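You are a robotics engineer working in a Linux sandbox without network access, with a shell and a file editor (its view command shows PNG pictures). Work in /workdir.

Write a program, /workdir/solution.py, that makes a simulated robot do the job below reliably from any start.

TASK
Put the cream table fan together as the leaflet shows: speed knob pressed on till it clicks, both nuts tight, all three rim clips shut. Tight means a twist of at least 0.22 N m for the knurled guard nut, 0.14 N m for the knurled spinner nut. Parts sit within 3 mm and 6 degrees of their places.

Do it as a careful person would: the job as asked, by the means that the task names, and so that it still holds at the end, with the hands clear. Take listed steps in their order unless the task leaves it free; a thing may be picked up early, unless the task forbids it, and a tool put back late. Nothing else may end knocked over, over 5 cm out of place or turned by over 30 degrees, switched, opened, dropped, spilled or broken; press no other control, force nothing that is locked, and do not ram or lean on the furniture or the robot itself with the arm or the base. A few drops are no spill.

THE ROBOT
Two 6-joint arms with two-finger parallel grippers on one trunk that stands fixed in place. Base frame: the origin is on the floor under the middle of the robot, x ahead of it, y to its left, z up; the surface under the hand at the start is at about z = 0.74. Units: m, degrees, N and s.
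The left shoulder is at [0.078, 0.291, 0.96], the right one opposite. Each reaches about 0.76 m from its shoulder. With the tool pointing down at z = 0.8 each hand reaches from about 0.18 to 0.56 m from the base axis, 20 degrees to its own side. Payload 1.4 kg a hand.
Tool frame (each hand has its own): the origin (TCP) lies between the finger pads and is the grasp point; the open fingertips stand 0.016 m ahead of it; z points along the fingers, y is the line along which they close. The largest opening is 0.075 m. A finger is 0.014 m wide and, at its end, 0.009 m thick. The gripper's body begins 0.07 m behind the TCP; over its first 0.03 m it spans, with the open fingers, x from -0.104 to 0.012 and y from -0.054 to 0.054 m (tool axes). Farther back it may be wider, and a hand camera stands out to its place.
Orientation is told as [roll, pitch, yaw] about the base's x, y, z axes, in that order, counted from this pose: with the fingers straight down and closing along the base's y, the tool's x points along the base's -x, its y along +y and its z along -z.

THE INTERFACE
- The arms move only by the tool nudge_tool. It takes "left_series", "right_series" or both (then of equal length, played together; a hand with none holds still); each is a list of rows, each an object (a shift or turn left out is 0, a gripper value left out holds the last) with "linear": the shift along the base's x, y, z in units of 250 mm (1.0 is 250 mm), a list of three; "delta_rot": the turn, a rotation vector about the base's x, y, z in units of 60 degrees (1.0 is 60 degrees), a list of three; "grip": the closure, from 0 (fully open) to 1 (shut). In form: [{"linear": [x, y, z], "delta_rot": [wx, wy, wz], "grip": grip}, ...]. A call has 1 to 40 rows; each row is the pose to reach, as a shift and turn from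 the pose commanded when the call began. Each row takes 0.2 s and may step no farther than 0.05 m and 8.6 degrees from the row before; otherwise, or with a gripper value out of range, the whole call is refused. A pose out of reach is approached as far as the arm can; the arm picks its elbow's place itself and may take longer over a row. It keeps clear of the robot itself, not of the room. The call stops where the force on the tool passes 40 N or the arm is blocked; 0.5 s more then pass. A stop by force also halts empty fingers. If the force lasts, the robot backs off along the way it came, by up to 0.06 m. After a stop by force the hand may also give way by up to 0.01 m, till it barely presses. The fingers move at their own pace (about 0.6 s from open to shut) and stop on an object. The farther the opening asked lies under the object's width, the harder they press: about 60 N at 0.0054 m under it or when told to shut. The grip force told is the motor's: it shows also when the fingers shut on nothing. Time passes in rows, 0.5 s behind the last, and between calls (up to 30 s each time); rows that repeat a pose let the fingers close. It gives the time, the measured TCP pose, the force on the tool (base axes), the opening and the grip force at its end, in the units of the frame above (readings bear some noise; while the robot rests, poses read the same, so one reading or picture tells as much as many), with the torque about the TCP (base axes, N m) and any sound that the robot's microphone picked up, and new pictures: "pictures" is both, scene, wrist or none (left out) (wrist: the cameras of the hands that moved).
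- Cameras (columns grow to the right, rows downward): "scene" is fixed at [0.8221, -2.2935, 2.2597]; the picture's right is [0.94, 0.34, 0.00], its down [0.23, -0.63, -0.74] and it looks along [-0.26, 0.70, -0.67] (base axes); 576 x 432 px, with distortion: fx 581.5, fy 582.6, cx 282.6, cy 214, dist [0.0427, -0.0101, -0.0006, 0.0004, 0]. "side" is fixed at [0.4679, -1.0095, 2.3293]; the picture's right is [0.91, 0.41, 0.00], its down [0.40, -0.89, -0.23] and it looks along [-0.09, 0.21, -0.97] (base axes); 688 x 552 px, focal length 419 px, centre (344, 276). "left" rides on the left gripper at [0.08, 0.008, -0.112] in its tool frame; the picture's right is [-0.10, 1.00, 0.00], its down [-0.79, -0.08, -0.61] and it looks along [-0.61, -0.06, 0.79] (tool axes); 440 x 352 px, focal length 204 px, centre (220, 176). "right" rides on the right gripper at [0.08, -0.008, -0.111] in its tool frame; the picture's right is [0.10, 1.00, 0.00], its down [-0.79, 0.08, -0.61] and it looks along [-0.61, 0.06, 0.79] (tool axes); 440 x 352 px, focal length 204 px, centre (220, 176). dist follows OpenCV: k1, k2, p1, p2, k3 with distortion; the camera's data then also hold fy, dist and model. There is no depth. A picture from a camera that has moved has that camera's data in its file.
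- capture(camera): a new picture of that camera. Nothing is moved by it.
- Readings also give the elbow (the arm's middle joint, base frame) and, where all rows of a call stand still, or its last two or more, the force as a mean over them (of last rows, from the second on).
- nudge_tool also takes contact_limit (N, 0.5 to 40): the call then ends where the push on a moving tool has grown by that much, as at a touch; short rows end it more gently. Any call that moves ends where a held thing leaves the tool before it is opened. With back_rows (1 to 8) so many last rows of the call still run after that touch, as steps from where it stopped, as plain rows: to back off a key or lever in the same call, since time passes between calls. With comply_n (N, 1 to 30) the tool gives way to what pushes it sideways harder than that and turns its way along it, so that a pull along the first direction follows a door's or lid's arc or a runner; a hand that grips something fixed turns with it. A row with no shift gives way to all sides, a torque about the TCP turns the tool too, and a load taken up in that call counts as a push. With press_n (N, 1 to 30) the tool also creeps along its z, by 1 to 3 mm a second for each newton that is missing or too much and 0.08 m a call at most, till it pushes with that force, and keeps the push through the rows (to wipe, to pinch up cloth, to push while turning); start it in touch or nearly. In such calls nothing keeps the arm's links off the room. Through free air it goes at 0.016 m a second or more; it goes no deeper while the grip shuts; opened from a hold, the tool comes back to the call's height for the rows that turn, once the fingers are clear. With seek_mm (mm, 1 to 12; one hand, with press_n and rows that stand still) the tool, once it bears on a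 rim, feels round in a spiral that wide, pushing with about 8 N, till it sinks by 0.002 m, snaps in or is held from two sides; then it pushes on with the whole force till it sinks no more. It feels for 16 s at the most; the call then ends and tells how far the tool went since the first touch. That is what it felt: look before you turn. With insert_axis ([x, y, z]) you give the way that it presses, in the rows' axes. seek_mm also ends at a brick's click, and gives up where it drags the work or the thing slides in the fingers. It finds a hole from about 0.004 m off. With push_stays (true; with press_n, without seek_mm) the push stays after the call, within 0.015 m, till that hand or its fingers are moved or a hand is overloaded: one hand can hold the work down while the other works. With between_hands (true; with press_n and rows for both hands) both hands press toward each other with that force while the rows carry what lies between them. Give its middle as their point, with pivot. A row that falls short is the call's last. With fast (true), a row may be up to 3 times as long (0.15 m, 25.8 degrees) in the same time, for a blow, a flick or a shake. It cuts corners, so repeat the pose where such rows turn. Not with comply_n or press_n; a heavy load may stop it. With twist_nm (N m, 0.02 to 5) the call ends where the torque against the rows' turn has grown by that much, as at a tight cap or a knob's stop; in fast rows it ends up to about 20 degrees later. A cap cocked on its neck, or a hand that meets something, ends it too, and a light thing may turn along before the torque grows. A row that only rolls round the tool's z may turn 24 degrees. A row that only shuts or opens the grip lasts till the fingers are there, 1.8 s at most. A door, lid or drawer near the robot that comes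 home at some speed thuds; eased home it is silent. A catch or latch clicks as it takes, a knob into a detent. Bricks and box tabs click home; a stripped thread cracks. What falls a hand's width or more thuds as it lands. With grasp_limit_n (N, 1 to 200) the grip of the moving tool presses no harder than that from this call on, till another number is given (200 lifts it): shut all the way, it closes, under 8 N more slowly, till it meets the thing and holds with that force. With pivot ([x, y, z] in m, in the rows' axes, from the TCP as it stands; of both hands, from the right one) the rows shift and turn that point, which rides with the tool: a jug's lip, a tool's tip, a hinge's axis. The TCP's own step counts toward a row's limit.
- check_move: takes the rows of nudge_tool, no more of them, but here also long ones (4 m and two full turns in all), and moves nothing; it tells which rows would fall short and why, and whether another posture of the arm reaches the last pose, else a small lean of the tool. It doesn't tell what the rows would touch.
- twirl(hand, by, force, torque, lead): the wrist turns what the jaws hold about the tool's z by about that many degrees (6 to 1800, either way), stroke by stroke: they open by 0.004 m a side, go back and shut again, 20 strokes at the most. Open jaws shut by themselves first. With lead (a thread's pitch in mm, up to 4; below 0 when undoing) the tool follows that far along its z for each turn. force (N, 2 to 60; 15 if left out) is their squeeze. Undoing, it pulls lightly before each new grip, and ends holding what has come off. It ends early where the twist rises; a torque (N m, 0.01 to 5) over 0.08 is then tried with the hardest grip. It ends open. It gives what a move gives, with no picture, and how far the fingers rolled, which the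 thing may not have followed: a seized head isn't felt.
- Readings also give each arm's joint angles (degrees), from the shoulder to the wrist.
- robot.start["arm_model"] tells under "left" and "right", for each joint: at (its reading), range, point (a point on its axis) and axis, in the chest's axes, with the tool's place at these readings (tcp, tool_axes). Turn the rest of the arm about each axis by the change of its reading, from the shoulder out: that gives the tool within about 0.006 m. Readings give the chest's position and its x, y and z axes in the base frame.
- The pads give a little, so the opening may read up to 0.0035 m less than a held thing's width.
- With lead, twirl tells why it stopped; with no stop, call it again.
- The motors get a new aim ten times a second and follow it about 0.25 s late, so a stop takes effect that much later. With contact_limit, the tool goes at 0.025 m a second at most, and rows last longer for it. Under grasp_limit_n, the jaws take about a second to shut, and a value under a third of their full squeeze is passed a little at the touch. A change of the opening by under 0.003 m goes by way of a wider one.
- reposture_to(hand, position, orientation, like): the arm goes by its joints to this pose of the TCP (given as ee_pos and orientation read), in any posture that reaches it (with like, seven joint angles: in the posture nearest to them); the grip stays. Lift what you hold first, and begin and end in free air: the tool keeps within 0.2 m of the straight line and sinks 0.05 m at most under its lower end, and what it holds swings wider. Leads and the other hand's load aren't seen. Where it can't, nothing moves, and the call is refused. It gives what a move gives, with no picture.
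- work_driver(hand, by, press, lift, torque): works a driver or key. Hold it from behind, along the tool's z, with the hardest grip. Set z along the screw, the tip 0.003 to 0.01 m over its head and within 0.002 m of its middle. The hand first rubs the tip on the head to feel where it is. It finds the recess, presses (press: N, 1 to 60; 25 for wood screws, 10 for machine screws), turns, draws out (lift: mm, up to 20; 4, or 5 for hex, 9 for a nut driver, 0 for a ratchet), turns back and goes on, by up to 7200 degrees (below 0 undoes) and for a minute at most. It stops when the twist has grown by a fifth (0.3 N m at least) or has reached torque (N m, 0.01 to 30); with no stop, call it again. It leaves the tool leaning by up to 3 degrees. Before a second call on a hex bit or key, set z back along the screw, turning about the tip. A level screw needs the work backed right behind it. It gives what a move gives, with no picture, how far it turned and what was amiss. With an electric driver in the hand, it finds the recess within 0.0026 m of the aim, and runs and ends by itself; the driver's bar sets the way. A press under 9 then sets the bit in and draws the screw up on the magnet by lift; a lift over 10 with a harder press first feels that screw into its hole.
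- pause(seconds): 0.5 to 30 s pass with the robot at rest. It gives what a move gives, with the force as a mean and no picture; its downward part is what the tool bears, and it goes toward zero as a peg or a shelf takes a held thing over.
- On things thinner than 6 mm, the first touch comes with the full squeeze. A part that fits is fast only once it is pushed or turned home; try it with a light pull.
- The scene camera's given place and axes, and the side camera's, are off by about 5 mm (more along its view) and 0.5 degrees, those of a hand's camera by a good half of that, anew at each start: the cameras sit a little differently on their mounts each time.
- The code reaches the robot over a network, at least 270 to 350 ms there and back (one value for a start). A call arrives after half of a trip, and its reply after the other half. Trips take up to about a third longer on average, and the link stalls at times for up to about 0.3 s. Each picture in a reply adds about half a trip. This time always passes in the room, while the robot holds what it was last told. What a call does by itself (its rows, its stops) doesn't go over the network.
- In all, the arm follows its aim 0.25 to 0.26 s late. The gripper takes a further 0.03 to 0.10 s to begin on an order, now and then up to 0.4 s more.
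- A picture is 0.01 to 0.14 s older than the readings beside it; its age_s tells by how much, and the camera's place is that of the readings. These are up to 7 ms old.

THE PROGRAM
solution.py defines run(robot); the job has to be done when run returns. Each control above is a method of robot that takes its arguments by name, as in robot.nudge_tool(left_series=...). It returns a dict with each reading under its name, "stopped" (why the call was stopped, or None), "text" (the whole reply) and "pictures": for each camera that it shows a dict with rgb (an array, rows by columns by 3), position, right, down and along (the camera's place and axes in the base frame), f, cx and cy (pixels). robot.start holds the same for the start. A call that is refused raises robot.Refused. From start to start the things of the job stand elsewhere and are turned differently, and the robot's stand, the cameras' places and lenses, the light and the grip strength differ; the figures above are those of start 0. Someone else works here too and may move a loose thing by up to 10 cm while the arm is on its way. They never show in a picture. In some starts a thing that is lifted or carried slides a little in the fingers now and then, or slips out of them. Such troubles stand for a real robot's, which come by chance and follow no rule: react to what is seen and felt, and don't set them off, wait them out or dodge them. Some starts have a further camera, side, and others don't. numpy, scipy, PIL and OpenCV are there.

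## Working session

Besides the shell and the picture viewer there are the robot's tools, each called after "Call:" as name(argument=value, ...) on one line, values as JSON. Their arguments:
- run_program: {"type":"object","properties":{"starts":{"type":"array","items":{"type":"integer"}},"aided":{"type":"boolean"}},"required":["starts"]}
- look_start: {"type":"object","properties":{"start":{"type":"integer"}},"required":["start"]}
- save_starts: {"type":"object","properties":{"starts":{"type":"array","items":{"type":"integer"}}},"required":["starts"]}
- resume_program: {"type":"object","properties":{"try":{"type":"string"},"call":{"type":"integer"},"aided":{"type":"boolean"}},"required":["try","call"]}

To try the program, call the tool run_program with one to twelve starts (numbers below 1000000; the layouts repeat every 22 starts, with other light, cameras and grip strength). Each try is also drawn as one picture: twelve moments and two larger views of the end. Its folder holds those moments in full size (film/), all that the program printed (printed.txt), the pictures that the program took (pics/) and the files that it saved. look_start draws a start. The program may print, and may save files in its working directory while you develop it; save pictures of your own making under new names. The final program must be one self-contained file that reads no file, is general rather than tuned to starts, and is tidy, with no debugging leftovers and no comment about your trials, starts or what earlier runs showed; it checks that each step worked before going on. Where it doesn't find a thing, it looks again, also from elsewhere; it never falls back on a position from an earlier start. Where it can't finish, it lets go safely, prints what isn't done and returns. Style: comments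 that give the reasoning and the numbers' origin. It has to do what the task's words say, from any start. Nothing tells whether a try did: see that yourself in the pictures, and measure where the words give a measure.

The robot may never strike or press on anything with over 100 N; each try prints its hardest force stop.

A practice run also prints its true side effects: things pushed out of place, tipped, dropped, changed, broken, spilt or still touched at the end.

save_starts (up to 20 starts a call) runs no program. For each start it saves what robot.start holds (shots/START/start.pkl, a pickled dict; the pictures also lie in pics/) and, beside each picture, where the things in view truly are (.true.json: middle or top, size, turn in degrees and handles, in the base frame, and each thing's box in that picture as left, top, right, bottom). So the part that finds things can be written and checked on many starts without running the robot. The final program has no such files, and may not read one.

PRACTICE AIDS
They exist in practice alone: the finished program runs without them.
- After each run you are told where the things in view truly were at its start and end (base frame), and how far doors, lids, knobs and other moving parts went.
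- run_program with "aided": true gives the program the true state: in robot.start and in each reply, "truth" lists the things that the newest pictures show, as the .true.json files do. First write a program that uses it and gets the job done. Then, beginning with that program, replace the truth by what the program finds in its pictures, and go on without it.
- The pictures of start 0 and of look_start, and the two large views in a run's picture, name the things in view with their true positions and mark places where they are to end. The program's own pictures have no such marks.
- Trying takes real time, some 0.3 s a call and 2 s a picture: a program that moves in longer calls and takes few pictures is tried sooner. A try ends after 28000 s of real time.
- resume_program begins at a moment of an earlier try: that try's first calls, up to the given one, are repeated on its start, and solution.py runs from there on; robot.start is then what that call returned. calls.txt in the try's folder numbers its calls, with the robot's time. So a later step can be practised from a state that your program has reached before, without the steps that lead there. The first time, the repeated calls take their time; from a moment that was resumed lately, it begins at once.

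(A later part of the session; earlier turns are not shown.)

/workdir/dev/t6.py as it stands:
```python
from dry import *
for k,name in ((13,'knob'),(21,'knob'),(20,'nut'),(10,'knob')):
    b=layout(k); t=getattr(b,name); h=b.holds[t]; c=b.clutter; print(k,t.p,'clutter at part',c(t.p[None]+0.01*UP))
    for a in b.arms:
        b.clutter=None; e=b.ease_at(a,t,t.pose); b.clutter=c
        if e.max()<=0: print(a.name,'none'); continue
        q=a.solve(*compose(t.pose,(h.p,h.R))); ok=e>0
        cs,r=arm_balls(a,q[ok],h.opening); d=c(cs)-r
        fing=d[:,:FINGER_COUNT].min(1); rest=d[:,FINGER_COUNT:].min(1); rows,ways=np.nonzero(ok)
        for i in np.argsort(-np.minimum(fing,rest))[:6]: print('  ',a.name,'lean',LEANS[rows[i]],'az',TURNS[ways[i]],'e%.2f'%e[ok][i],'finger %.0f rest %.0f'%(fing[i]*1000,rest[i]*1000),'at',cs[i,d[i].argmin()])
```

```bash
cd /workdir; cat src/i_build.py
```

```text
# ---------------------------------------------------------------- putting the fan together

# Where each part's foot belongs, in the fan's frame.
KNOB_SEAT, REAR_SEAT, NUT_SEAT = STEM + 0.001 * UP, FACE * UP, 0.1507 * UP
PROPELLER_SEAT, SPINNER_SEAT, FRONT_SEAT = 0.169 * UP, 0.1945 * UP, 0.181 * UP
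PROPELLER_CLEAR = SHAFT_TOP - PROPELLER_SEAT[2] + 0.016
FRONT_CLEAR = SPINNER_SEAT[2] + 0.019 - FRONT_SEAT[2] + 0.012     # over the spinner nut
# A clip is pushed by this point inside the shut fingertips, on an arc of this radius about its hinge.
KNUCKLE, ARC = np.array([0.0, 0.0, 0.010]), 0.0185


class Fitter(Carrier):
    """The leaflet's steps. Each may be run again after a failure, from wherever its part then is."""

    hanging = NO_LEAD   # the lag of the hand that last came down through free air with a part

    def seat_ease(self, part, seat, lift):
        """Each arm's ease at a seat. Leaning by over 40 degrees, a hand neither sees nor holds its part well."""
        too_flat = 24 * np.maximum(self.holds[part].cost - 0.12, 0)
        pose = self.fan.at(seat), self.fan.pose[1]
        return {arm: self.ease_at(arm, part, pose, lift) - too_flat for arm in self.arms}

    def both_views(self, arm, watched):
        return [self.look(arm)] + ([self.look(self.other(arm))] if watched else [])

    def offset(self, part, seat):
        """How far a part is beside and above its seat."""
        off = relative(self.fan.pose, part.pose)[0] - seat
        return norm(off[:2]), off[2]

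    def over(self, part, seat, height):
        """The tool pose that has the held part so high over its seat, which is a pose in the fan's frame."""
        return self.hand_for(part, raised(compose(self.fan.pose, seat), height))

    def bring(self, arm, seat, clear, gap):
        """Carry the held part over its seat at a clear height, and let it hang `gap` over the seat, true to the
        fan as both hands' cameras see the two. Returns whether the other hand found a place to watch from."""
        part = self.held(arm)
        self.travel(arm, self.over(part, seat, clear))
        target = self.fan.at(seat[0]) + gap * UP
        own = unit((target - self.camera(arm, *arm.pose())[0]) * [1, 1, 0])
        # Seen from the side, and 35 degrees from above, which also shows what is inside the guard.
        watched = self.watch(self.other(arm), target, lambda sight: -np.abs(sight @ own) - np.abs(sight[:, 2] + 0.57),
                             through=[part, self.fan, self.rear])
        self.track_both(arm, watched)
        self.settle(arm, *self.over(part, seat, clear), within=0.0025)
        self.line(arm, *self.over(part, seat, gap), lead=self.lag(arm), step=0.006)
        self.align(arm, seat, gap, watched)
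        return watched

    def track_both(self, arm, watched):
        views = self.both_views(arm, watched)
        self.track_fan(views)
        self.track_load(arm, views)

    def align(self, arm, seat, height, watched):
        """Look and correct till the held part hangs plumb over its seat."""
        part = self.held(arm)
        for _ in range(4):
            self.track_both(arm, watched)
            beside, above = self.offset(part, seat[0])
            askew = np.degrees(norm(rotvec(part.pose[1] @ (self.fan.pose[1] @ seat[1]).T)))
            off = max(beside, askew / 1500, abs(above - height) / 5)
            if off > 0.0006:
                self.settle(arm, *self.over(part, seat, height))
            if off < 0.0015:
                break
        self.hanging = self.lag(arm)

    def pushing(self, push):
        """The lead with which a part that is let down bears on its seat with so many N."""
        return self.hanging[0] - push / STIFFNESS * UP, self.hanging[1]

    def lower(self, arm, seat, entry):
        """Let the held part down on its seat, which it meets at the height `entry`; returns how high it stays.

        From here on the fan guides the part, and correcting would only shove the fan."""
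        part = self.held(arm)
        above = lambda: self.offset(part, seat[0])[1]
        if entry > 0.008:
            self.line(arm, *self.over(part, seat, entry - 0.006), lead=self.hanging, step=0.002)
            if above() > entry - 0.002:
                self.feel_in(arm, self.over(part, seat, entry - 0.006), self.hanging)
            if above() > entry - 0.002:
                return above()
        self.line(arm, *self.over(part, seat, 0), lead=self.pushing(1.5), step=0.003)
        if part is self.rear and above() > 0.002:     # it may stand on the pins
            rocked = seat[0], seat[1] @ spin(3 * np.sin(np.linspace(0, 4 * np.pi, 25)))
            self.trace(arm, *self.over(part, rocked, 0), lead=self.pushing(2.0), step=0.003)
        return above()

    def feel_in(self, arm, pose, lead):
        """Circle a part that bears on a rim. The joints' friction swallows the first 3 mm of the circles."""
        share = np.linspace(0, 1, 40)
        radius = 0.0055 * np.minimum(np.minimum(4 * share, 0.5 + 0.6 * share), 8 * (1 - share))
        circles = pose[0] + radius[:, None] * heading(900 * share)
        self.trace(arm, circles, np.array([pose[1]] * len(circles)), lead=lead, step=0.003)

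    def lift_off(self, arm, place, height):
        """Raise the held part from its place, with pulls too light to lift the fan; returns whether it came."""
        part = self.held(arm)
        seat = place, spin(part.yaw - self.fan.yaw) if part.tilt < 10 else relative(self.fan.pose, part.pose)[1]
        while self.offset(part, place)[1] < height - 0.003:
            before = self.offset(part, place)[1]
            self.line(arm, *self.over(part, seat, before + 0.013), lead=self.hanging, step=0.004)
            if self.offset(part, place)[1] < before + 0.003:
                return False
        return True

    def leave(self, arm, width=None):
        """Let go of a part on the fan."""
        part = self.held(arm)
        self.let_go(arm, width or part.grip.opening)
        part.on_fan = relative(self.fan.pose, part.pose)

    def seated(self, part, seat, views, proud=0.0):
        """Whether pictures show a part on its seat, or at most `proud` over it.

        On its seat it is centred by its fit, so sideways the pictures need only rule out that it lies beside it."""
        self.track_fan(views)
        if not self.refit(part, views, [0.001, 0.001, 0.002, 2, 2, 3], FAR[2:]):
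            return False
        beside, above = self.offset(part, seat)
        return beside < 0.004 and above < proud + 0.0022 and part.tilt < 4

    def put_on(self, part, place, period, clear, entry, proud=0.0):
        """Fetch a part and lower it on its place, which it meets at the height `entry`. It may stay `proud` over it."""
        plan = self.fetch(part, self.seat_ease(part, place, clear), period)
        arm, seat = plan.arm, (place, spin(plan.turned))
        watched = self.bring(arm, seat, clear, entry + 0.004)
        for _ in range(3):
            if self.lower(arm, seat, entry) < proud + 0.003:
                break
            if not self.lift_off(arm, place, entry + 0.004):
                self.line(arm, *self.over(part, seat, 0), lead=self.pushing(3.0), step=0.003)
                break
            self.settle(arm, *self.over(part, seat, entry + 0.004), within=0.001)
            self.align(arm, seat, entry + 0.004, watched)
        else:
            raise Trouble(f"the {part.name} does not go on")
        self.leave(arm)
        self.draw_back(arm)
        if not self.seated(part, place, self.both_views(arm, watched), proud):
            raise Trouble(f"the {part.name} does not sit on its place")

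    # ------------------------------------------------------------ knob

    def fit_knob(self):
        """Hang the knob on its stem, then press it home with the fingertips: held, it would be tilted and jam."""
        knob, top = self.knob, self.knob.height * UP
        if not (knob.on_fan and self.offset(knob, KNOB_SEAT)[1] < 0.006):
            self.sounds = ""
            self.put_on(knob, KNOB_SEAT, None, 0.03, STEM_TOP - KNOB_SEAT[2], 0.003)
        ways = []
        for arm in self.arms:
            R, ease = self.touches(arm, knob, knob.at(top))
            R, ease = R[ease > 0], ease[ease > 0]
            # The less the wrist has to be strained, the surer is the push's direction.
            strain = norm(arm.strain(arm.solve(knob.at(top) - lowest_tip(R), R)))
            ways += [(mark, arm, axes) for mark, axes in zip(np.minimum(ease, 0.6) - 40 * strain, R)]
        if not ways:
            raise Trouble("no hand reaches the speed knob")
        _, arm, R = max(ways, key=lambda way: way[0])
        clicked = lambda: "snap" in self.sounds or "click" in self.sounds
        if not clicked():
            self.touch(arm, R, knob, top, 0.001, self.track_fan)
            for push in (5, 10, 15, 20, 25, 30):
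                if not clicked():
                    self.lean_on(arm, push)
            self.lean_on(arm)
            self.line(arm, arm.pose()[0] + 0.025 * UP, R, step=0.008)
            self.seated(knob, KNOB_SEAT, [self.look(arm)])
        if not clicked():
            raise Trouble("the speed knob does not click")

    # ------------------------------------------------------------ rear guard and propeller

    def fit_rear_guard(self):
        if not self.rear.on_fan:
            self.look_ahead()
        self.put_on(self.rear, REAR_SEAT, 180, SHAFT_TOP - FACE + 0.015, BOSS_TOP - FACE)

    def later(self, question):
        """Answer a question about the time when the rear guard will be on the fan."""
        return self.supposing(self.rear, (self.fan.at(REAR_SEAT), self.fan.pose[1]), question)

    def ends(self, part):
        """Each arm's ease in bringing a nut or the front guard to the fan."""
        if part is self.front:
            return self.later(lambda: self.seat_ease(part, FRONT_SEAT, FRONT_CLEAR))
        return self.later(lambda: self.stroke_ease(part, NUT_SEAT if part is self.nut else SPINNER_SEAT)[1])

    def shift(self, part, taken=lambda spot: False):
        """Move a part whose turn is still to come to where it is better to be had, and off the spots that are taken."""
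        ends = self.ends(part)

        def worth(pose):
            return -1.0 if taken(pose[0]) else self.later(lambda: self.plan(part, pose, ends, part.period).mark)

        return self.relay(part, worth, ablest(ends))

    def make_room(self, part, worth, reach):
        """Move a later part off a spot where this one can be handed on; returns whether that was possible."""
        for other in (self.spinner, self.front):
            if other is not part and not other.on_fan:
                found = self.supposing(other, raised(other.pose, -1.0), lambda: self.plan_relay(part, worth, reach))
                if found and self.shift(other, lambda spot: norm(spot - found[1][0]) < part.span + other.span + 0.02):
                    return True
        return False

    def fetch(self, part, ends, period):
        """Pick a part up with a grasp that also works at its goal, first bringing it nearer if need be."""
        def worth(pose):
            return self.plan(part, pose, ends, period).mark

        for _ in range(4):
            mark = worth(part.pose)
            moved = mark < Plan.GOOD and self.relay(part, worth, ablest(ends))
            if not moved and (mark or not self.make_room(part, worth, ablest(ends))):
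                break
        plan = self.plan(part, part.pose, ends, period)
        if not plan.mark:
            if part.small:
                self.pick_out(part)
            raise Trouble(f"no hand could carry the {part.name} to the fan from where it was")
        self.pick(part, plan)
        return plan

    def propeller_marks(self):
        """A mark for where the propeller lies, and a function that gives such a mark for any spot.

        It is that of the carry to the fan; where a hand can at least pick it up and hand it on, it is up to 0.9."""
        part = self.propeller
        ends = self.later(lambda: self.seat_ease(part, PROPELLER_SEAT, PROPELLER_CLEAR))

        def worth(spot, turns=(-1, 0, 1)):      # a drag may turn it a little
            starts = {arm: self.later(lambda: self.ease_at(arm, part, (spot, part.pose[1]))) for arm in self.arms}
            mark = min(best_of(self.pairing(arm, part, np.roll(at_start, turned, 1), ends[arm], None)
                               for arm, at_start in starts.items()).mark for turned in turns)
            mark = max(mark, 0.9 * max((ease * self.holds[part].allowed).max() for ease in starts.values()))
            # Of spots that are out of reach, the nearer are better.
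            return mark or -4 * max(min(norm((spot - arm.shoulder)[:2]) for arm in self.arms) - 0.6, 0)

        return worth(part.p, [0]), worth

    def draw_propeller_near(self):
        """The propeller mostly lies too far away to be gripped by its hub; a blade is nearer."""
        for _ in range(6):
            mark, worth = self.propeller_marks()
            drag = mark < Plan.GOOD and self.plan_drag(worth)
            if not drag or drag.mark < mark + 0.05:
                return
            if not drag.in_the_way:
                self.drag(drag)
            elif not self.shift(drag.in_the_way[0], lambda spot: self.in_swath(drag.in_the_way[0], spot, drag.hubs)):
                return

    def look_ahead(self):
        """The mounted rear guard overhangs the bench: first move the parts to which it would bar the way."""
        for nut in (self.nut, self.spinner):
            if self.later(lambda: max(self.ease_at(arm, nut, nut.pose).max() for arm in self.arms)) < 0.3:
                self.shift(nut)
        mark, worth = self.propeller_marks()
        if mark < 0.5:
            drag = self.later(lambda: self.plan_drag(worth))
            if not drag or drag.mark < 0.5:
                self.draw_propeller_near()

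    def fit_propeller(self):
        if self.propeller.p[2] < TABLE + 0.005:
            self.draw_propeller_near()
        self.put_on(self.propeller, PROPELLER_SEAT, None, PROPELLER_CLEAR, SHAFT_TOP - PROPELLER_SEAT[2])

    # ------------------------------------------------------------ nuts

    def fit_guard_nut(self):
        self.screw_on(self.nut, NUT_SEAT, BOSS_TOP, 0.22)

    def fit_spinner(self):
        self.screw_on(self.spinner, SPINNER_SEAT, SHAFT_TOP, 0.14)

    def stroke_ease(self, nut, place):
        """The longest stroke (degrees) that a hand makes with ease, and each arm's ease for grasps that begin it."""
        above, down = self.seat_ease(nut, place, SHAFT_TOP - place[2] + 0.012), self.seat_ease(nut, place, 0.012)
        for stroke in (100, 80, 60, 40):
            ends = {arm: np.min([above[arm]] + [np.roll(down[arm], k, 1) for k in range(stroke // 10 + 1)], 0)
                    for arm in self.arms}
            if max(ease.max() for ease in ends.values()) > 0.4:
                break
        return stroke, ends

    def swing(self, arm, degrees, **options):
        """Turn the hand clockwise about the fan's shaft, which is how both threads tighten."""
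        p, R = arm.pose()
        turns = spin(np.linspace(0, -degrees, 30)[1:])
        return self.trace(arm, self.fan.p + turns @ (p - self.fan.p), turns @ R, **options)

    def start_nut(self, arm, seat, top, stroke, clear):
        """Set the held nut on its thread and turn it till a light pull shows that the thread has taken it."""
        nut, entry = self.held(arm), top - seat[0][2]
        for _ in range(4):
            self.bring(arm, seat, clear, entry + 0.004)
            self.line(arm, *self.over(nut, seat, entry - 0.004), lead=self.pushing(1.0), step=0.002)
            self.park(self.other(arm))
            self.swing(arm, stroke, lead=(-0.003 * UP, np.eye(3)), swing=5, twist_nm=0.1)
            if not self.lift_off(arm, seat[0], clear):
                return self.lean_on(arm)
        raise Trouble(f"the thread does not take the {nut.name}")

    def regrip(self, arm, nut, row, azimuth, force, lead):
        """Swing the open hand back round a nut on the fan, and grip it there.

        The joints' friction is the same at each stroke: returns the lead that will make up for it next time."""
        centre = np.r_[self.fan.p[:2], nut.p[2]], np.eye(3)
        now = bearing(arm.pose()[1][:, 1]) - 90
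        p, R = compose(centre, pinch(np.linspace(azimuth - wrap(azimuth - now), azimuth, 30)[1:], LEANS[row], 0.0035))
        self.trace(arm, p, R, lead=lead)
        lead = self.lag(arm)
        if norm(arm.pose()[0] - p[-1]) > 0.0018:
            self.settle(arm, p[-1], R[-1], within=0.0015)
        self.grip(arm, 0, force, self.holds[nut].width)
        if not self.holds[nut].fills(arm.width):
            nut.strayed = True
            raise Trouble(f"the fingers did not get hold of the {nut.name}")
        return lead

    def measure_nut(self, arm, nut, place):
        """How high over its seat a nut is on its thread: as the hand's camera shows it, or else as reckoned."""
        views = [self.look(arm)]
        self.track_fan(views)
        self.place(nut, (np.r_[self.fan.p[:2], nut.p[2]], np.eye(3)))
        self.refit(nut, views, [0.0005, 0.0005, 0.002, 1, 1, 0])
        return self.offset(nut, place)[1]

    def screw_on(self, nut, place, top, tight):
        """Run a nut down its thread in strokes, and tighten it to well over `tight` (N m)."""
        clear, opening = SHAFT_TOP - place[2] + 0.012, self.holds[nut].width + 0.012
        stroke, ends = self.stroke_ease(nut, place)
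        if nut.on_fan:
            plan = best_of(self.pairing(arm, nut, ease, ease, 360) for arm, ease in ends.items())
            if not plan.mark:
                raise Trouble(f"no hand can turn the {nut.name}")
            arm, azimuth = plan.arm, self.fan.yaw + TURNS[plan.way]
            grasp = compose((np.r_[self.fan.p[:2], nut.p[2]], np.eye(3)), pinch(azimuth, LEANS[plan.row], 0.0035))
            self.send(arm, raised(grasp, clear - 0.01), opening)
            self.track_fan([self.look(arm)])
            self.line(arm, *grasp, step=0.01)
        else:
            plan = self.fetch(nut, ends, None)
            arm, azimuth = plan.arm, self.fan.yaw + TURNS[plan.way] + plan.turned
            self.start_nut(arm, (place, spin(plan.turned)), top, stroke, clear)
            self.leave(arm, opening)
        # Both threads have a pitch of 1.25 mm, so 10 mm of them take 8 turns.
        snug, lead, above = 0, NO_LEAD, 0.0     # snug: how many strokes on end have stopped on their twist
        for count in range(int(11 * 360 / stroke)):
            if snug or count % 4 == 0:
                above = self.measure_nut(arm, nut, place)
            if snug and above < 0.0015 * snug:
                self.regrip(arm, nut, plan.row, azimuth, 50, lead)
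                # Pushing down keeps the fan from turning along. Slow rows keep the stop from coming late.
                self.lean_on(arm, 4.0)
                reply = self.swing(arm, min(stroke, 50), push=4.0, swing=1.5, twist_nm=1.6 * tight)
                self.let_go(arm, opening)
                if "torque" in (reply["stopped"] or ""):
                    self.draw_back(arm)
                    if self.measure_nut(arm, nut, place) < 0.003:
                        return
                    raise Trouble(f"the {nut.name} has jammed above its seat")
                snug = min(snug, 1)
            else:
                lead = self.regrip(arm, nut, plan.row, azimuth, 20, lead)
                pace = 7 if above > 0.003 else 5
                reply = self.swing(arm, stroke, lead=(-0.0005 * UP, np.eye(3)), swing=pace, twist_nm=0.075)
                snug = snug + 1 if "torque" in (reply["stopped"] or "") else 0
                self.grip(arm, opening)
                self.place(nut, raised(nut.pose, -0.00125 * stroke / 360 * (not snug)))
        raise Trouble(f"the {nut.name} does not get tight")

    # ------------------------------------------------------------ front guard and clips

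    def fit_front_guard(self):
        self.put_on(self.front, FRONT_SEAT, 120, FRONT_CLEAR, 0.006)

    def clip_views(self):
        """Pictures of the clips, from above and as far as can be from outside: the cage then hides the least."""
        views = []
        for arm in self.arms:
            self.park(self.other(arm))
            for clip in CLIP_TURNS:
                hinge, outward = self.front.at(spin(clip) @ HINGE), self.front.pose[1] @ heading(clip)
                if self.watch(arm, hinge, lambda sight: -2 * np.abs(sight[:, 2] + 0.75) - sight @ outward,
                              through=[self.front, self.rear]):
                    views.append(self.look(arm))
        if not (views and self.refit(self.front, views, [0.003, 0.003, 0.001, 1, 1, 0], FAR[2:])):
            raise Trouble("the front guard is not to be seen on the fan")
        self.track_clips(views, 66)
        # The guard sits on the rear one, so the fan is wherever the guard is; its base tells how it is turned.
        seen = self.front.pose
        guess = seen[0] - FRONT_SEAT, self.fan.pose[1]
        found = fit(self.fan.shape, views, guess, [0.001, 0.001, 0.001, 0, 0, 3], FAR[2:], self.covers(self.fan))
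        self.place(self.fan, found.pose if found.support > THERE else guess)
        self.place(self.front, seen)
        return views

    def is_shut(self, clip, views):
        """Whether the views would show a clip's tab if it were open, and do not."""
        (marks,), (pixels,) = tab_marks(views, self.front.pose, [clip], CLIP_ANGLES, self.blue_covers())
        return pixels[-1] > 40 and marks[1:].max() < max(marks[0], TAB_SEEN)

    def turn_front(self, degrees):
        """Turn the front guard on the rim, by its cap."""
        guard, hold = self.front, self.holds[self.front]
        ends = self.seat_ease(guard, FRONT_SEAT, 0.025)
        # The grasp has to work 10 degrees to either side as well.
        plan = best_of(self.pairing(arm, guard, np.roll(ease, 1, 1), np.minimum(ease, np.roll(ease, 2, 1)), 360)
                       for arm, ease in ends.items())
        if not plan.mark:
            raise Trouble("no hand can turn the front guard")
        arm = plan.arm
        grasp = lambda height: raised(compose((guard.p, self.fan.pose[1]), hold.pose(plan.row, plan.way - 1)), height)
        self.send(arm, grasp(0.025), hold.opening)
        self.line(arm, *grasp(0.005), step=0.01)
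        self.settle(arm, *grasp(0), within=0.001)
        self.grip(arm, 0, 20, hold.width)
        self.swing(arm, -degrees, lead=self.lag(arm), swing=2)
        self.let_go(arm, hold.opening)
        self.place(guard, (guard.p, guard.pose[1] @ spin(degrees)))
        self.draw_back(arm)

    def square_front(self):
        """See that the front guard has a clip at the fan's back, as in the leaflet; returns the last pictures."""
        for _ in range(4):
            views = self.clip_views()
            askew = wrap(self.front.yaw - self.fan.yaw, 120)
            if abs(askew) < 2.5:
                return views
            self.turn_front(-askew)
        raise Trouble("the front guard stays turned off its place")

    def on_arc(self, clip, R, angle, radius=ARC):
        """Where the TCP is when the fingertips stand at an angle from straight below a clip's hinge."""
        local = HINGE + radius * about([0, -1, 0], np.asarray(angle, float)) @ -UP
        return self.front.at(local @ spin(clip).T) - apply(R, KNUCKLE)

    def pusher(self, arm, clip):
        """The tool axes with which a hand best pushes a clip shut, and a mark for them."""
        azimuth, lean, roll = grid(self.facing(arm, self.front.p) + np.arange(-120, 121, 10.0),
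                                   np.arange(0, 91, 10.0), np.arange(-90, 91, 45.0))
        R = tool(azimuth, lean, roll)
        dome = self.front.bodies[:-len(CLIP_TURNS)]
        obstacles = self.known_obstacles(arm, [self.front])
        obstacles += [self.clutter, lambda points: self.front.distance(points, dome)]
        margin, room = np.full(len(R), 99.0), np.full(len(R), 1.0)
        for angle, radius in ((150, 0.045), (150, ARC), (90, ARC), (30, ARC), (60, 0.04)):
            q = arm.solve(self.on_arc(clip, R, angle, radius), R)
            margin = np.minimum(margin, arm.margin(q))
            good = (margin > 5) & (room > 0.001)
            centres, radii = arm_balls(arm, q[good], 0)
            behind = np.r_[np.tile(FINGER_POINTS[:, 2], 2) < 0.004, np.ones(len(radii) - FINGER_COUNT, bool)]
            room[good] = np.minimum(room[good], clearance(obstacles, centres[:, behind], radii[behind]))
        inward = unit(-self.front.pose[1] @ heading(clip) - UP)
        marks = 2 + R[:, :, 2] @ inward + 60 * np.minimum(room, 0.012) + np.minimum(margin, 20) / 40
        marks = (marks - 0.001 * np.abs(roll)) * ((margin > 5) & (room > 0.001))
        return marks.max(), arm, R[marks.argmax()]

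    def push_clip(self, clip, last):
        """Swing a clip down with the shut fingertips, to the angle `last`. It takes 1 to 2 N."""
        mark, arm, R = max((self.pusher(arm, clip) for arm in self.arms), key=lambda way: way[0])
        if not mark:
            raise Trouble("no hand reaches one of the clips")
        self.send(arm, (self.on_arc(clip, R, 150, 0.045), R), 0.0)
        views = [self.look(arm)]    # the last push may have turned the guard
        if self.refit(self.front, views, [0.0015, 0.0015, 0.0007, 0, 0, 0]):
            self.track_clips(views, 12)
        self.line(arm, self.on_arc(clip, R, 150, 0.025), R, step=0.01)
        self.settle(arm, self.on_arc(clip, R, 150), R, within=0.001)
        lead = self.lag(arm)
        for angles in np.array_split(np.linspace(150, last, 25)[1:], 4):
            self.trace(arm, self.on_arc(clip, R, angles), np.array([R] * len(angles)), lead=lead, step=0.003)
        self.line(arm, self.on_arc(clip, R, 60, 0.04), R, step=0.01)

    def shut_clips(self):
        self.square_front()
        open_clips = CLIP_TURNS
        for last in (25, 20, 15, 15):
            for clip in open_clips:
                self.push_clip(clip, last)
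            views = self.square_front()
            open_clips = [clip for clip in CLIP_TURNS if not self.is_shut(clip, views)]
            if not open_clips:
                return
        raise Trouble("a clip stays open")

    # ------------------------------------------------------------ failures

    def clear_hands(self):
        """Put back what a hand still holds, or leave it on the fan if it is fast there, and park both."""
        for arm in self.arms:
            part = self.held(arm)
            if part:
                self.park(self.other(arm))
            if part and norm((part.p - self.fan.at(STEM if part is self.knob else UP))[:2]) < 0.01:
                place = relative(self.fan.pose, part.pose)[0]
                if not self.lift_off(arm, place, (STEM_TOP + 0.01 if part is self.knob else 0.225) - place[2]):
                    self.leave(arm)
                    self.draw_back(arm)
        for arm in sorted(self.arms, key=lambda arm: self.held(arm) is not None):
            if self.held(arm):
                self.put_back(arm)
            elif 0.002 < arm.width and arm.gripping:
                self.let_go(arm, min(OPEN, arm.width + 0.02))
                self.draw_back(arm)
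            self.park(arm)
            # After a stop at speed the robot's aim is not where the hand was read. At rest here it is, to 3 mm.
            if norm(arm.aim[0] - arm.read[0]) > 0.006:
                arm.aim = arm.read

    def recover(self, thing):
        """Find a thing if it has strayed, and set it on its foot if it has toppled."""
        for _ in range(5):
            if thing.strayed:
                self.find_again(thing)
            if thing.tilt < 45 or not thing.small:
                return
            self.pick_out(thing)
        raise Trouble(f"the {thing.name} does not stay upright")

    def persist(self, step, tries=9):
        """Do a step; after a failure clear the hands, find what has strayed, and do it again."""
        for attempt in range(tries):
            try:
                if attempt:
                    self.clear_hands()
                for thing in self.things:
                    self.recover(thing)
                return step()
            except Trouble as why:
                print(f"{step.__name__}: {why}")
                trouble = why
                if self.last_pick:
                    self.last_pick[0].shun(self.last_pick[1])
                for arm in self.arms:       # better a shaky reach than none
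                    arm.reserve *= 0.5 if attempt > 2 else 1
        raise trouble


def run(robot):
    fitter = Fitter(robot)
    steps = [("the speed knob", fitter.fit_knob), ("the rear guard", fitter.fit_rear_guard),
             ("the guard nut", fitter.fit_guard_nut), ("the propeller", fitter.fit_propeller),
             ("the spinner nut", fitter.fit_spinner), ("the front guard", fitter.fit_front_guard),
             ("the rim clips", fitter.shut_clips)]
    try:
        fitter.take_stock()
        while steps:
            fitter.persist(steps[0][1])
            steps.pop(0)
        print("The fan is put together.")
    except Trouble as why:
        print(f"Giving up: {why}. Not done: {', '.join(name for name, _ in steps)}.")
    for _ in range(3):
        try:
            return fitter.clear_hands()
        except Trouble as why:
            print(f"Clearing the hands: {why}")
```

```bash
cd /workdir; export OMP_NUM_THREADS=1 OPENBLAS_NUM_THREADS=1; cat /tmp/t6.py; cat src/f_plan.py; grep -n "^def tool" -A14 src/a_base.py
```

```text
import sys; sys.path.insert(0,'/workdir/dev')
from dry2 import *
for a in sys.argv[1:]:
    run,n=a.split(':'); D=dumps(run); d=[x for x in D if x[1]=='locate' and x[0]<=int(n)][-1]; b=build(run,D,d); V=views(run,b,d); t=next(t for t in b.things if t.name==d[2]); t0=time.time()
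    b.refit=lambda *a:True
    ok=b.locate_dropped(t,V,near=t.p); b.add_to_area([circle(0.012,0,t.p[:2])]); x=b.truth[NAMES[t.name]]; f=true_pose(b.truth,b.fan); c=b.fan.at(f[1].T@(np.array(x['centre'])-f[0]))
    print(a,t.name,ok,'err',((t.at(t.middle)-c)*1000).round(),'tilt %.0f'%t.tilt,x['tilt'],'%.0fs'%(time.time()-t0),end=' '); t0=time.time()
    def sd(arm,goal,f=b.set_down):
        tl=np.degrees(np.arccos(goal[1][2,2])); b.out+=' w%.0f tilt %.0f'%(t.grip.width*1000,tl); f(arm,goal); b.out+=' %s lean %.0f'%(arm.name,np.degrees(np.arccos(-arm.pose()[1][2,2])))
        if tl>160: t.pose=t.on_bench((t.p,UPSIDE_DOWN))
        elif tl>45: t.pose=t.on_bench((t.p,about(heading(bearing(goal[1][:,2])+90),90.)))
    b.set_down=sd; g=Grip.fills; Grip.fills=lambda *a:True
    for arm in b.arms: put(arm,(np.array([0.28,0.38*arm.side,1.04]),tool(15*arm.side,22)))
    try:
        for k in range(4):
            if t.small and (t.tilt>45 or k==0): b.pick_out(t)
    except Trouble as e: b.out+=' !!! '+str(e)
    print(b.out,'%.0fs'%(time.time()-t0),flush=True)


# ---------------------------------------------------------------- finding free ways

CHEST = box([0.0, 0.0, 0.86], [0.16, 0.45, 0.05])   # the plate that the shoulders stand on
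GAP = 0.015                                         # least room on free ways: the soft arm cuts corners by a centimetre
FOREARM_BERTH = 0.03                                # the robot itself stops a hand 4 cm from the other forearm
NEIGHBOURS = unit(np.delete(np.transpose(grid(*[(-1.0, 0.0, 1.0)] * 3)), 13, 0))


class Cell(Body):
    """The robot among the things on the bench."""

    def __init__(self, robot):
        self.fan, self.knob, self.rear, self.nut = make_fan(), make_knob(), make_rear_guard(), make_guard_nut()
        self.propeller, self.spinner, self.front = make_propeller(), make_spinner(), make_front_guard()
        # The large ones first: where they stand, the small ones need not be sought.
        self.things = [self.fan, self.front, self.propeller, self.rear, self.nut, self.knob, self.spinner]
        super().__init__(robot)
        self.area = np.zeros((0, 2))    # outline of a part of the bench that is sure to be free for the parts
        self.clutter = lambda points: np.ones(points.shape[:-1])    # distance to whatever else stands about
        self.random = np.random.default_rng(0)

    def take(self, reply):
        super().take(reply)
        for thing in self.things:
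            if thing.holder:
                thing.pose = compose(thing.holder.pose(), thing.in_hand)
        return reply

    def held(self, arm):
        return next((thing for thing in self.things if arm and thing.holder is arm), None)

    def load(self, arm):
        """Points of what a hand holds, in its tool's frame."""
        thing = self.held(arm)
        return np.zeros((0, 3)) if thing is None else thing.in_hand[0] + thing.outline @ thing.in_hand[1].T

    def other_arm(self, arm):
        """Distance function of the other arm, with a centimetre to spare for the roughness of its balls."""
        other = self.other(arm)
        centres, radii = arm_balls(other, other.joints(), other.width)
        few = np.r_[:FINGER_COUNT:7, FINGER_COUNT:len(radii)]
        centres, radii = centres[few], np.maximum(radii[few], 0.008) + 0.01
        radii[-FOREARM:] += FOREARM_BERTH
        return lambda points: (cdist(points.reshape(-1, 3), centres) - radii).min(1).reshape(points.shape[:-1])

    def between_arms(self, arm, centres, radii):
        """How far an arm's balls keep from the other arm."""
        return clearance([self.other_arm(arm)], centres, np.r_[radii[:-FOREARM], radii[-FOREARM:] + FOREARM_BERTH])

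    def known_obstacles(self, arm, but=()):
        """Distance functions of the bench, the trunk and the things."""
        # A thing whose place is not known may stand anywhere on the bench.
        top = TABLE + max([0.0] + [thing.height for thing in self.things if thing.pose is None])
        things = [t.distance for t in self.things if t.pose is not None and t not in (self.held(arm), *but)]
        return [lambda points: points[..., 2] - top, CHEST] + things

    def room(self, arm, q, margin):
        """Least distance between all else and the arm with its load, at true joint angles q; -1 out of reach."""
        fine = arm.margin(q) > margin
        gap = np.full(fine.shape, -1.0)
        if fine.any():
            centres, radii = arm_balls(arm, q[fine], arm.width)
            p, R = arm.forward(q[fine])[:2]
            load = self.load(arm)
            centres = np.concatenate([p[:, None] + load @ inverse(R), centres], 1)
            radii = np.r_[np.zeros(len(load)), radii]
            gap[fine] = np.minimum(clearance(self.known_obstacles(arm) + [self.clutter], centres, radii),
                                   self.between_arms(arm, centres, radii))
            if len(load):       # what is carried stays over the bench, and tilts by 35 degrees more at most
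                spot, axes = compose((p, R), self.held(arm).in_hand)
                tipped = np.degrees(np.arccos(axes[:, 2, 2].clip(-1, 1))) > self.held(arm).tilt + 35
                gap[fine] -= tipped | ~inside(self.area, spot[:, :2], 0.015)
        return gap

    def escape(self, arm, q, room, gap):
        """The shortest straight move of the tool that gains room up to a gap, and loses none on the way."""
        here = room(q[None])[0]
        if here >= gap:
            return q[None]
        p, R = arm.forward(q)[:2]
        ways, lengths = np.r_[[-R[:, 2], unit(UP - R[:, 2])], NEIGHBOURS], np.arange(0.008, 0.081, 0.008)
        paths = arm.solve(p + ways[:, None] * lengths[:, None], R)
        rooms = room(paths)
        marks = np.minimum(rooms, gap) - 0.05 * lengths + 0.001 * ways[:, 2:]
        marks[np.minimum.accumulate(rooms, 1) < here - 0.0005] = -1
        way, end = np.unravel_index(marks.argmax(), marks.shape)
        return np.r_[q[None], paths[way, :end + 1]] if marks[way, end] > here else q[None]

    def waypoints(self, arm, start, goal, count):
        """Random joint angles round the straight way: half of them anywhere, half with the tool above that way."""
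        q = start + self.random.uniform(0, 1, (count, 1)) * (goal - start)
        noise = self.random.uniform(0.2, 1, (count, 1)) * self.random.normal(size=(count, 6))
        p, R = arm.forward(q)[:2]
        shift = 0.09 * noise[:, :3] + self.random.uniform(0, 0.2, (count, 1)) * UP
        above = arm.solve(p + shift, turn(0.3 * noise[:, 3:]) @ R)
        return np.where(np.isfinite(above) & (np.arange(count) % 2 == 0)[:, None], above, q + 0.6 * noise)

    def connect(self, arm, start, goal, room, gap, rounds):
        """A path that keeps a gap, found by growing trees from both ends till they see each other; or None."""
        def leg(a, b):
            return np.linspace(a, b, 3 + int(np.abs(b - a).max() / 0.025))

        def free(a, b):
            return all((room(leg(a, b)[part]) > gap).all() for part in (slice(2, None, 5), slice(None)))

        def pruned(chain):
            """The chain without the waypoints that are not needed, and with the others drawn in."""
            kept = [0]
            while kept[-1] < len(chain) - 1:
                here = kept[-1]
                in_sight = (k for k in range(len(chain) - 1, here + 1, -1) if free(chain[here], chain[k]))
                kept.append(next(in_sight, here + 1))
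            chain = [chain[k] for k in kept]
            for share in (0.5, 0.3, 0.15):
                for k in range(1, len(chain) - 1):
                    nearer = chain[k] + share * ((chain[k - 1] + chain[k + 1]) / 2 - chain[k])
                    if free(chain[k - 1], nearer) and free(nearer, chain[k + 1]):
                        chain[k] = nearer
            return chain

        def apart(chains, q):
            weights = [1, 1, 1, 0.5, 0.4, 0.3]      # the joints near the shoulder move the hand most
            return cdist(np.array([chain[-1] for chain in chains]) * weights, q * weights)

        if free(start, goal):
            return leg(start, goal)
        trees = [[start]], [[goal]]                 # each branch is the chain of joint angles from its root
        for k in range(rounds):
            tree, facing = trees[k % 2], trees[1 - k % 2]
            targets = self.waypoints(arm, start, goal, 20)
            roots = [tree[i] for i in apart(tree, targets).argmin(0)]
            ends = np.array([root[-1] for root in roots])
            steps = (targets - ends) / np.abs(targets - ends).max(1, keepdims=True)
            shoots = ends[:, None] + steps[:, None] * np.arange(0.025, 0.4, 0.025)[:, None]
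            lengths = np.cumprod(room(shoots) > gap + 0.001, 1).sum(1)
            fresh = [root + [shoot[n - 2]] for root, shoot, n in zip(roots, shoots, lengths) if n > 1]
            tree += fresh
            if not fresh:
                continue
            distances = apart(facing, np.array([chain[-1] for chain in fresh]))
            for j in np.argsort(distances.min(0))[:5]:
                partner = facing[distances[:, j].argmin()]
                if free(fresh[j][-1], partner[-1]):
                    chain = pruned(fresh[j] + partner[::-1])[::1 - 2 * (k % 2)]
                    return np.concatenate([leg(a, b) for a, b in zip(chain, chain[1:])])
        return None

    def route(self, arm, goal):
        """Joint angles out into the free, through it (with a wide berth if there is room) and to a goal; or None."""
        start = arm.joints()
        # The robot's own steering may let a nearly straight elbow lock: the way is no straighter than it has to be.
        margin, slack = min(3.0, arm.margin(start) - 0.5), min(0.025, arm.slack(start), arm.slack(goal)) - 0.003
        room = lambda q: np.where(arm.slack(q) > slack, self.room(arm, q, margin), -1.0)
        if room(goal[None])[0] < 0:
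            return None
        for gap, rounds in ((0.035, 10), (GAP, 120)):
            first, last = self.escape(arm, start, room, gap), self.escape(arm, goal, room, gap)[::-1]
            least = min(gap, *room(np.array([first[-1], last[0]])))
            if least > gap - GAP:
                middle = self.connect(arm, first[-1], last[0], room, least - 0.002, rounds)
                if middle is not None:
                    return [first, middle, last]
        return None

    def go(self, arm, pose):
        """Go to a pose on a free path, if there is one; returns whether there was."""
        pieces = self.route(arm, arm.solve(*pose))
        for piece, step in zip(pieces or [], (0.02, 0.035, 0.02)):
            stopped = len(piece) > 1 and self.follow(arm, piece[1:], step=0.02 if arm.reserve else step)["stopped"]
            if stopped:
                raise Trouble(f"the {arm.name} hand was {stopped}")
        return pieces is not None

    def travel(self, arm, pose):
        if not self.go(arm, pose):
            raise Trouble(f"the {arm.name} hand finds no free way to {np.round(pose[0], 3)}")

    def send(self, arm, pose, width):
        """Send an empty hand to work at a pose, with its fingers so far open and the other hand out of the way."""
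        self.park(self.other(arm))
        if abs(arm.width - width) > 0.002:
            self.grip(arm, width, 30)
        self.travel(arm, pose)

    def park(self, arm):
        """Take a hand out of the way: high, beside its shoulder."""
        rest = np.array([0.28, 0.38 * arm.side, 1.04]), tool(15 * arm.side, 22)
        if norm(arm.pose()[0] - rest[0]) > 0.03:
            self.travel(arm, rest)

    def facing(self, arm, point):
        return float(bearing(point - arm.shoulder))

    def camera(self, arm, p, R):
        """Where the camera is when the tool is at p, R."""
        eye, axes = arm.mount
        return p + apply(R, eye + arm.errors[6:9]), R @ axes

    def watch(self, arm, target, liking, distances=(0.16, 0.2, 0.25, 0.31), through=()):
        """Bring a hand to where its camera has a point in plain sight; returns whether there was such a place.

        liking: gives marks to the directions in which the camera would look.
        through: things that do not count as blocking the sight."""
        azimuth, lean, distance, roll = grid(self.facing(arm, target) + np.arange(-75, 76, 12.5),
                                             np.arange(-10, 71, 8.0), distances, [-25.0, 0.0, 25.0])
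        R = tool(azimuth, lean, roll)
        eye, axes = self.camera(arm, np.zeros(3), R)
        sight = axes @ unit([0, -0.38, 1])      # the part of the picture that the gripper leaves free
        p = target - distance[:, None] * sight - eye
        q = arm.solve(p, R)
        good = (self.room(arm, q, 8.0) > GAP + 0.005) & (arm.slack(q) > 0.012)
        # The other arm goes on working, and needs room for that.
        balls = arm_balls(arm, q[good], arm.width)
        good[good] = np.minimum(self.between_arms(arm, *balls), clearance([self.clutter], *balls)) > 0.04
        ray = target - sight[good, None] * (distance[good, None] * np.linspace(0.2, 0.85, 12))[..., None]
        screens = self.known_obstacles(arm, through)[2:] + [self.other_arm(arm), self.clutter]
        good[good] = clearance(screens, ray, 0.0) > 0.003
        marks = liking(sight) - 4 * distance - 0.002 * np.abs(roll) - 0.05 * norm(np.nan_to_num(q) - arm.joints())
        marks += 20 * np.minimum(arm.slack(q), 0.035)
        return any(self.go(arm, (p[k], R[k])) for k in [k for k in np.argsort(-marks) if good[k]][:3])
110:def tool(azimuth, lean, roll=0.0):
111-    """Tool axes: fingers leaning from straight down towards an azimuth, then rolled."""
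112-    return spin(azimuth) @ about([0, -1, 0], np.asarray(lean, float)) @ DOWN @ spin(roll)
113-
114-
115-# ---------------------------------------------------------------- arms
116-
117-class Chain:
118-    """Geometry of a six-joint arm, given at the joint angles `home`."""
119-
120-    def __init__(self, home, limits, points, axes, tcp, frame):
121-        self.home, self.limits, self.points, self.axes, self.tcp, self.frame = home, limits, points, axes, tcp, frame
122-
123-    def moved(self, shift, R):
124-        return Chain(self.home, self.limits, self.points @ R.T + shift, self.axes @ R.T,
```

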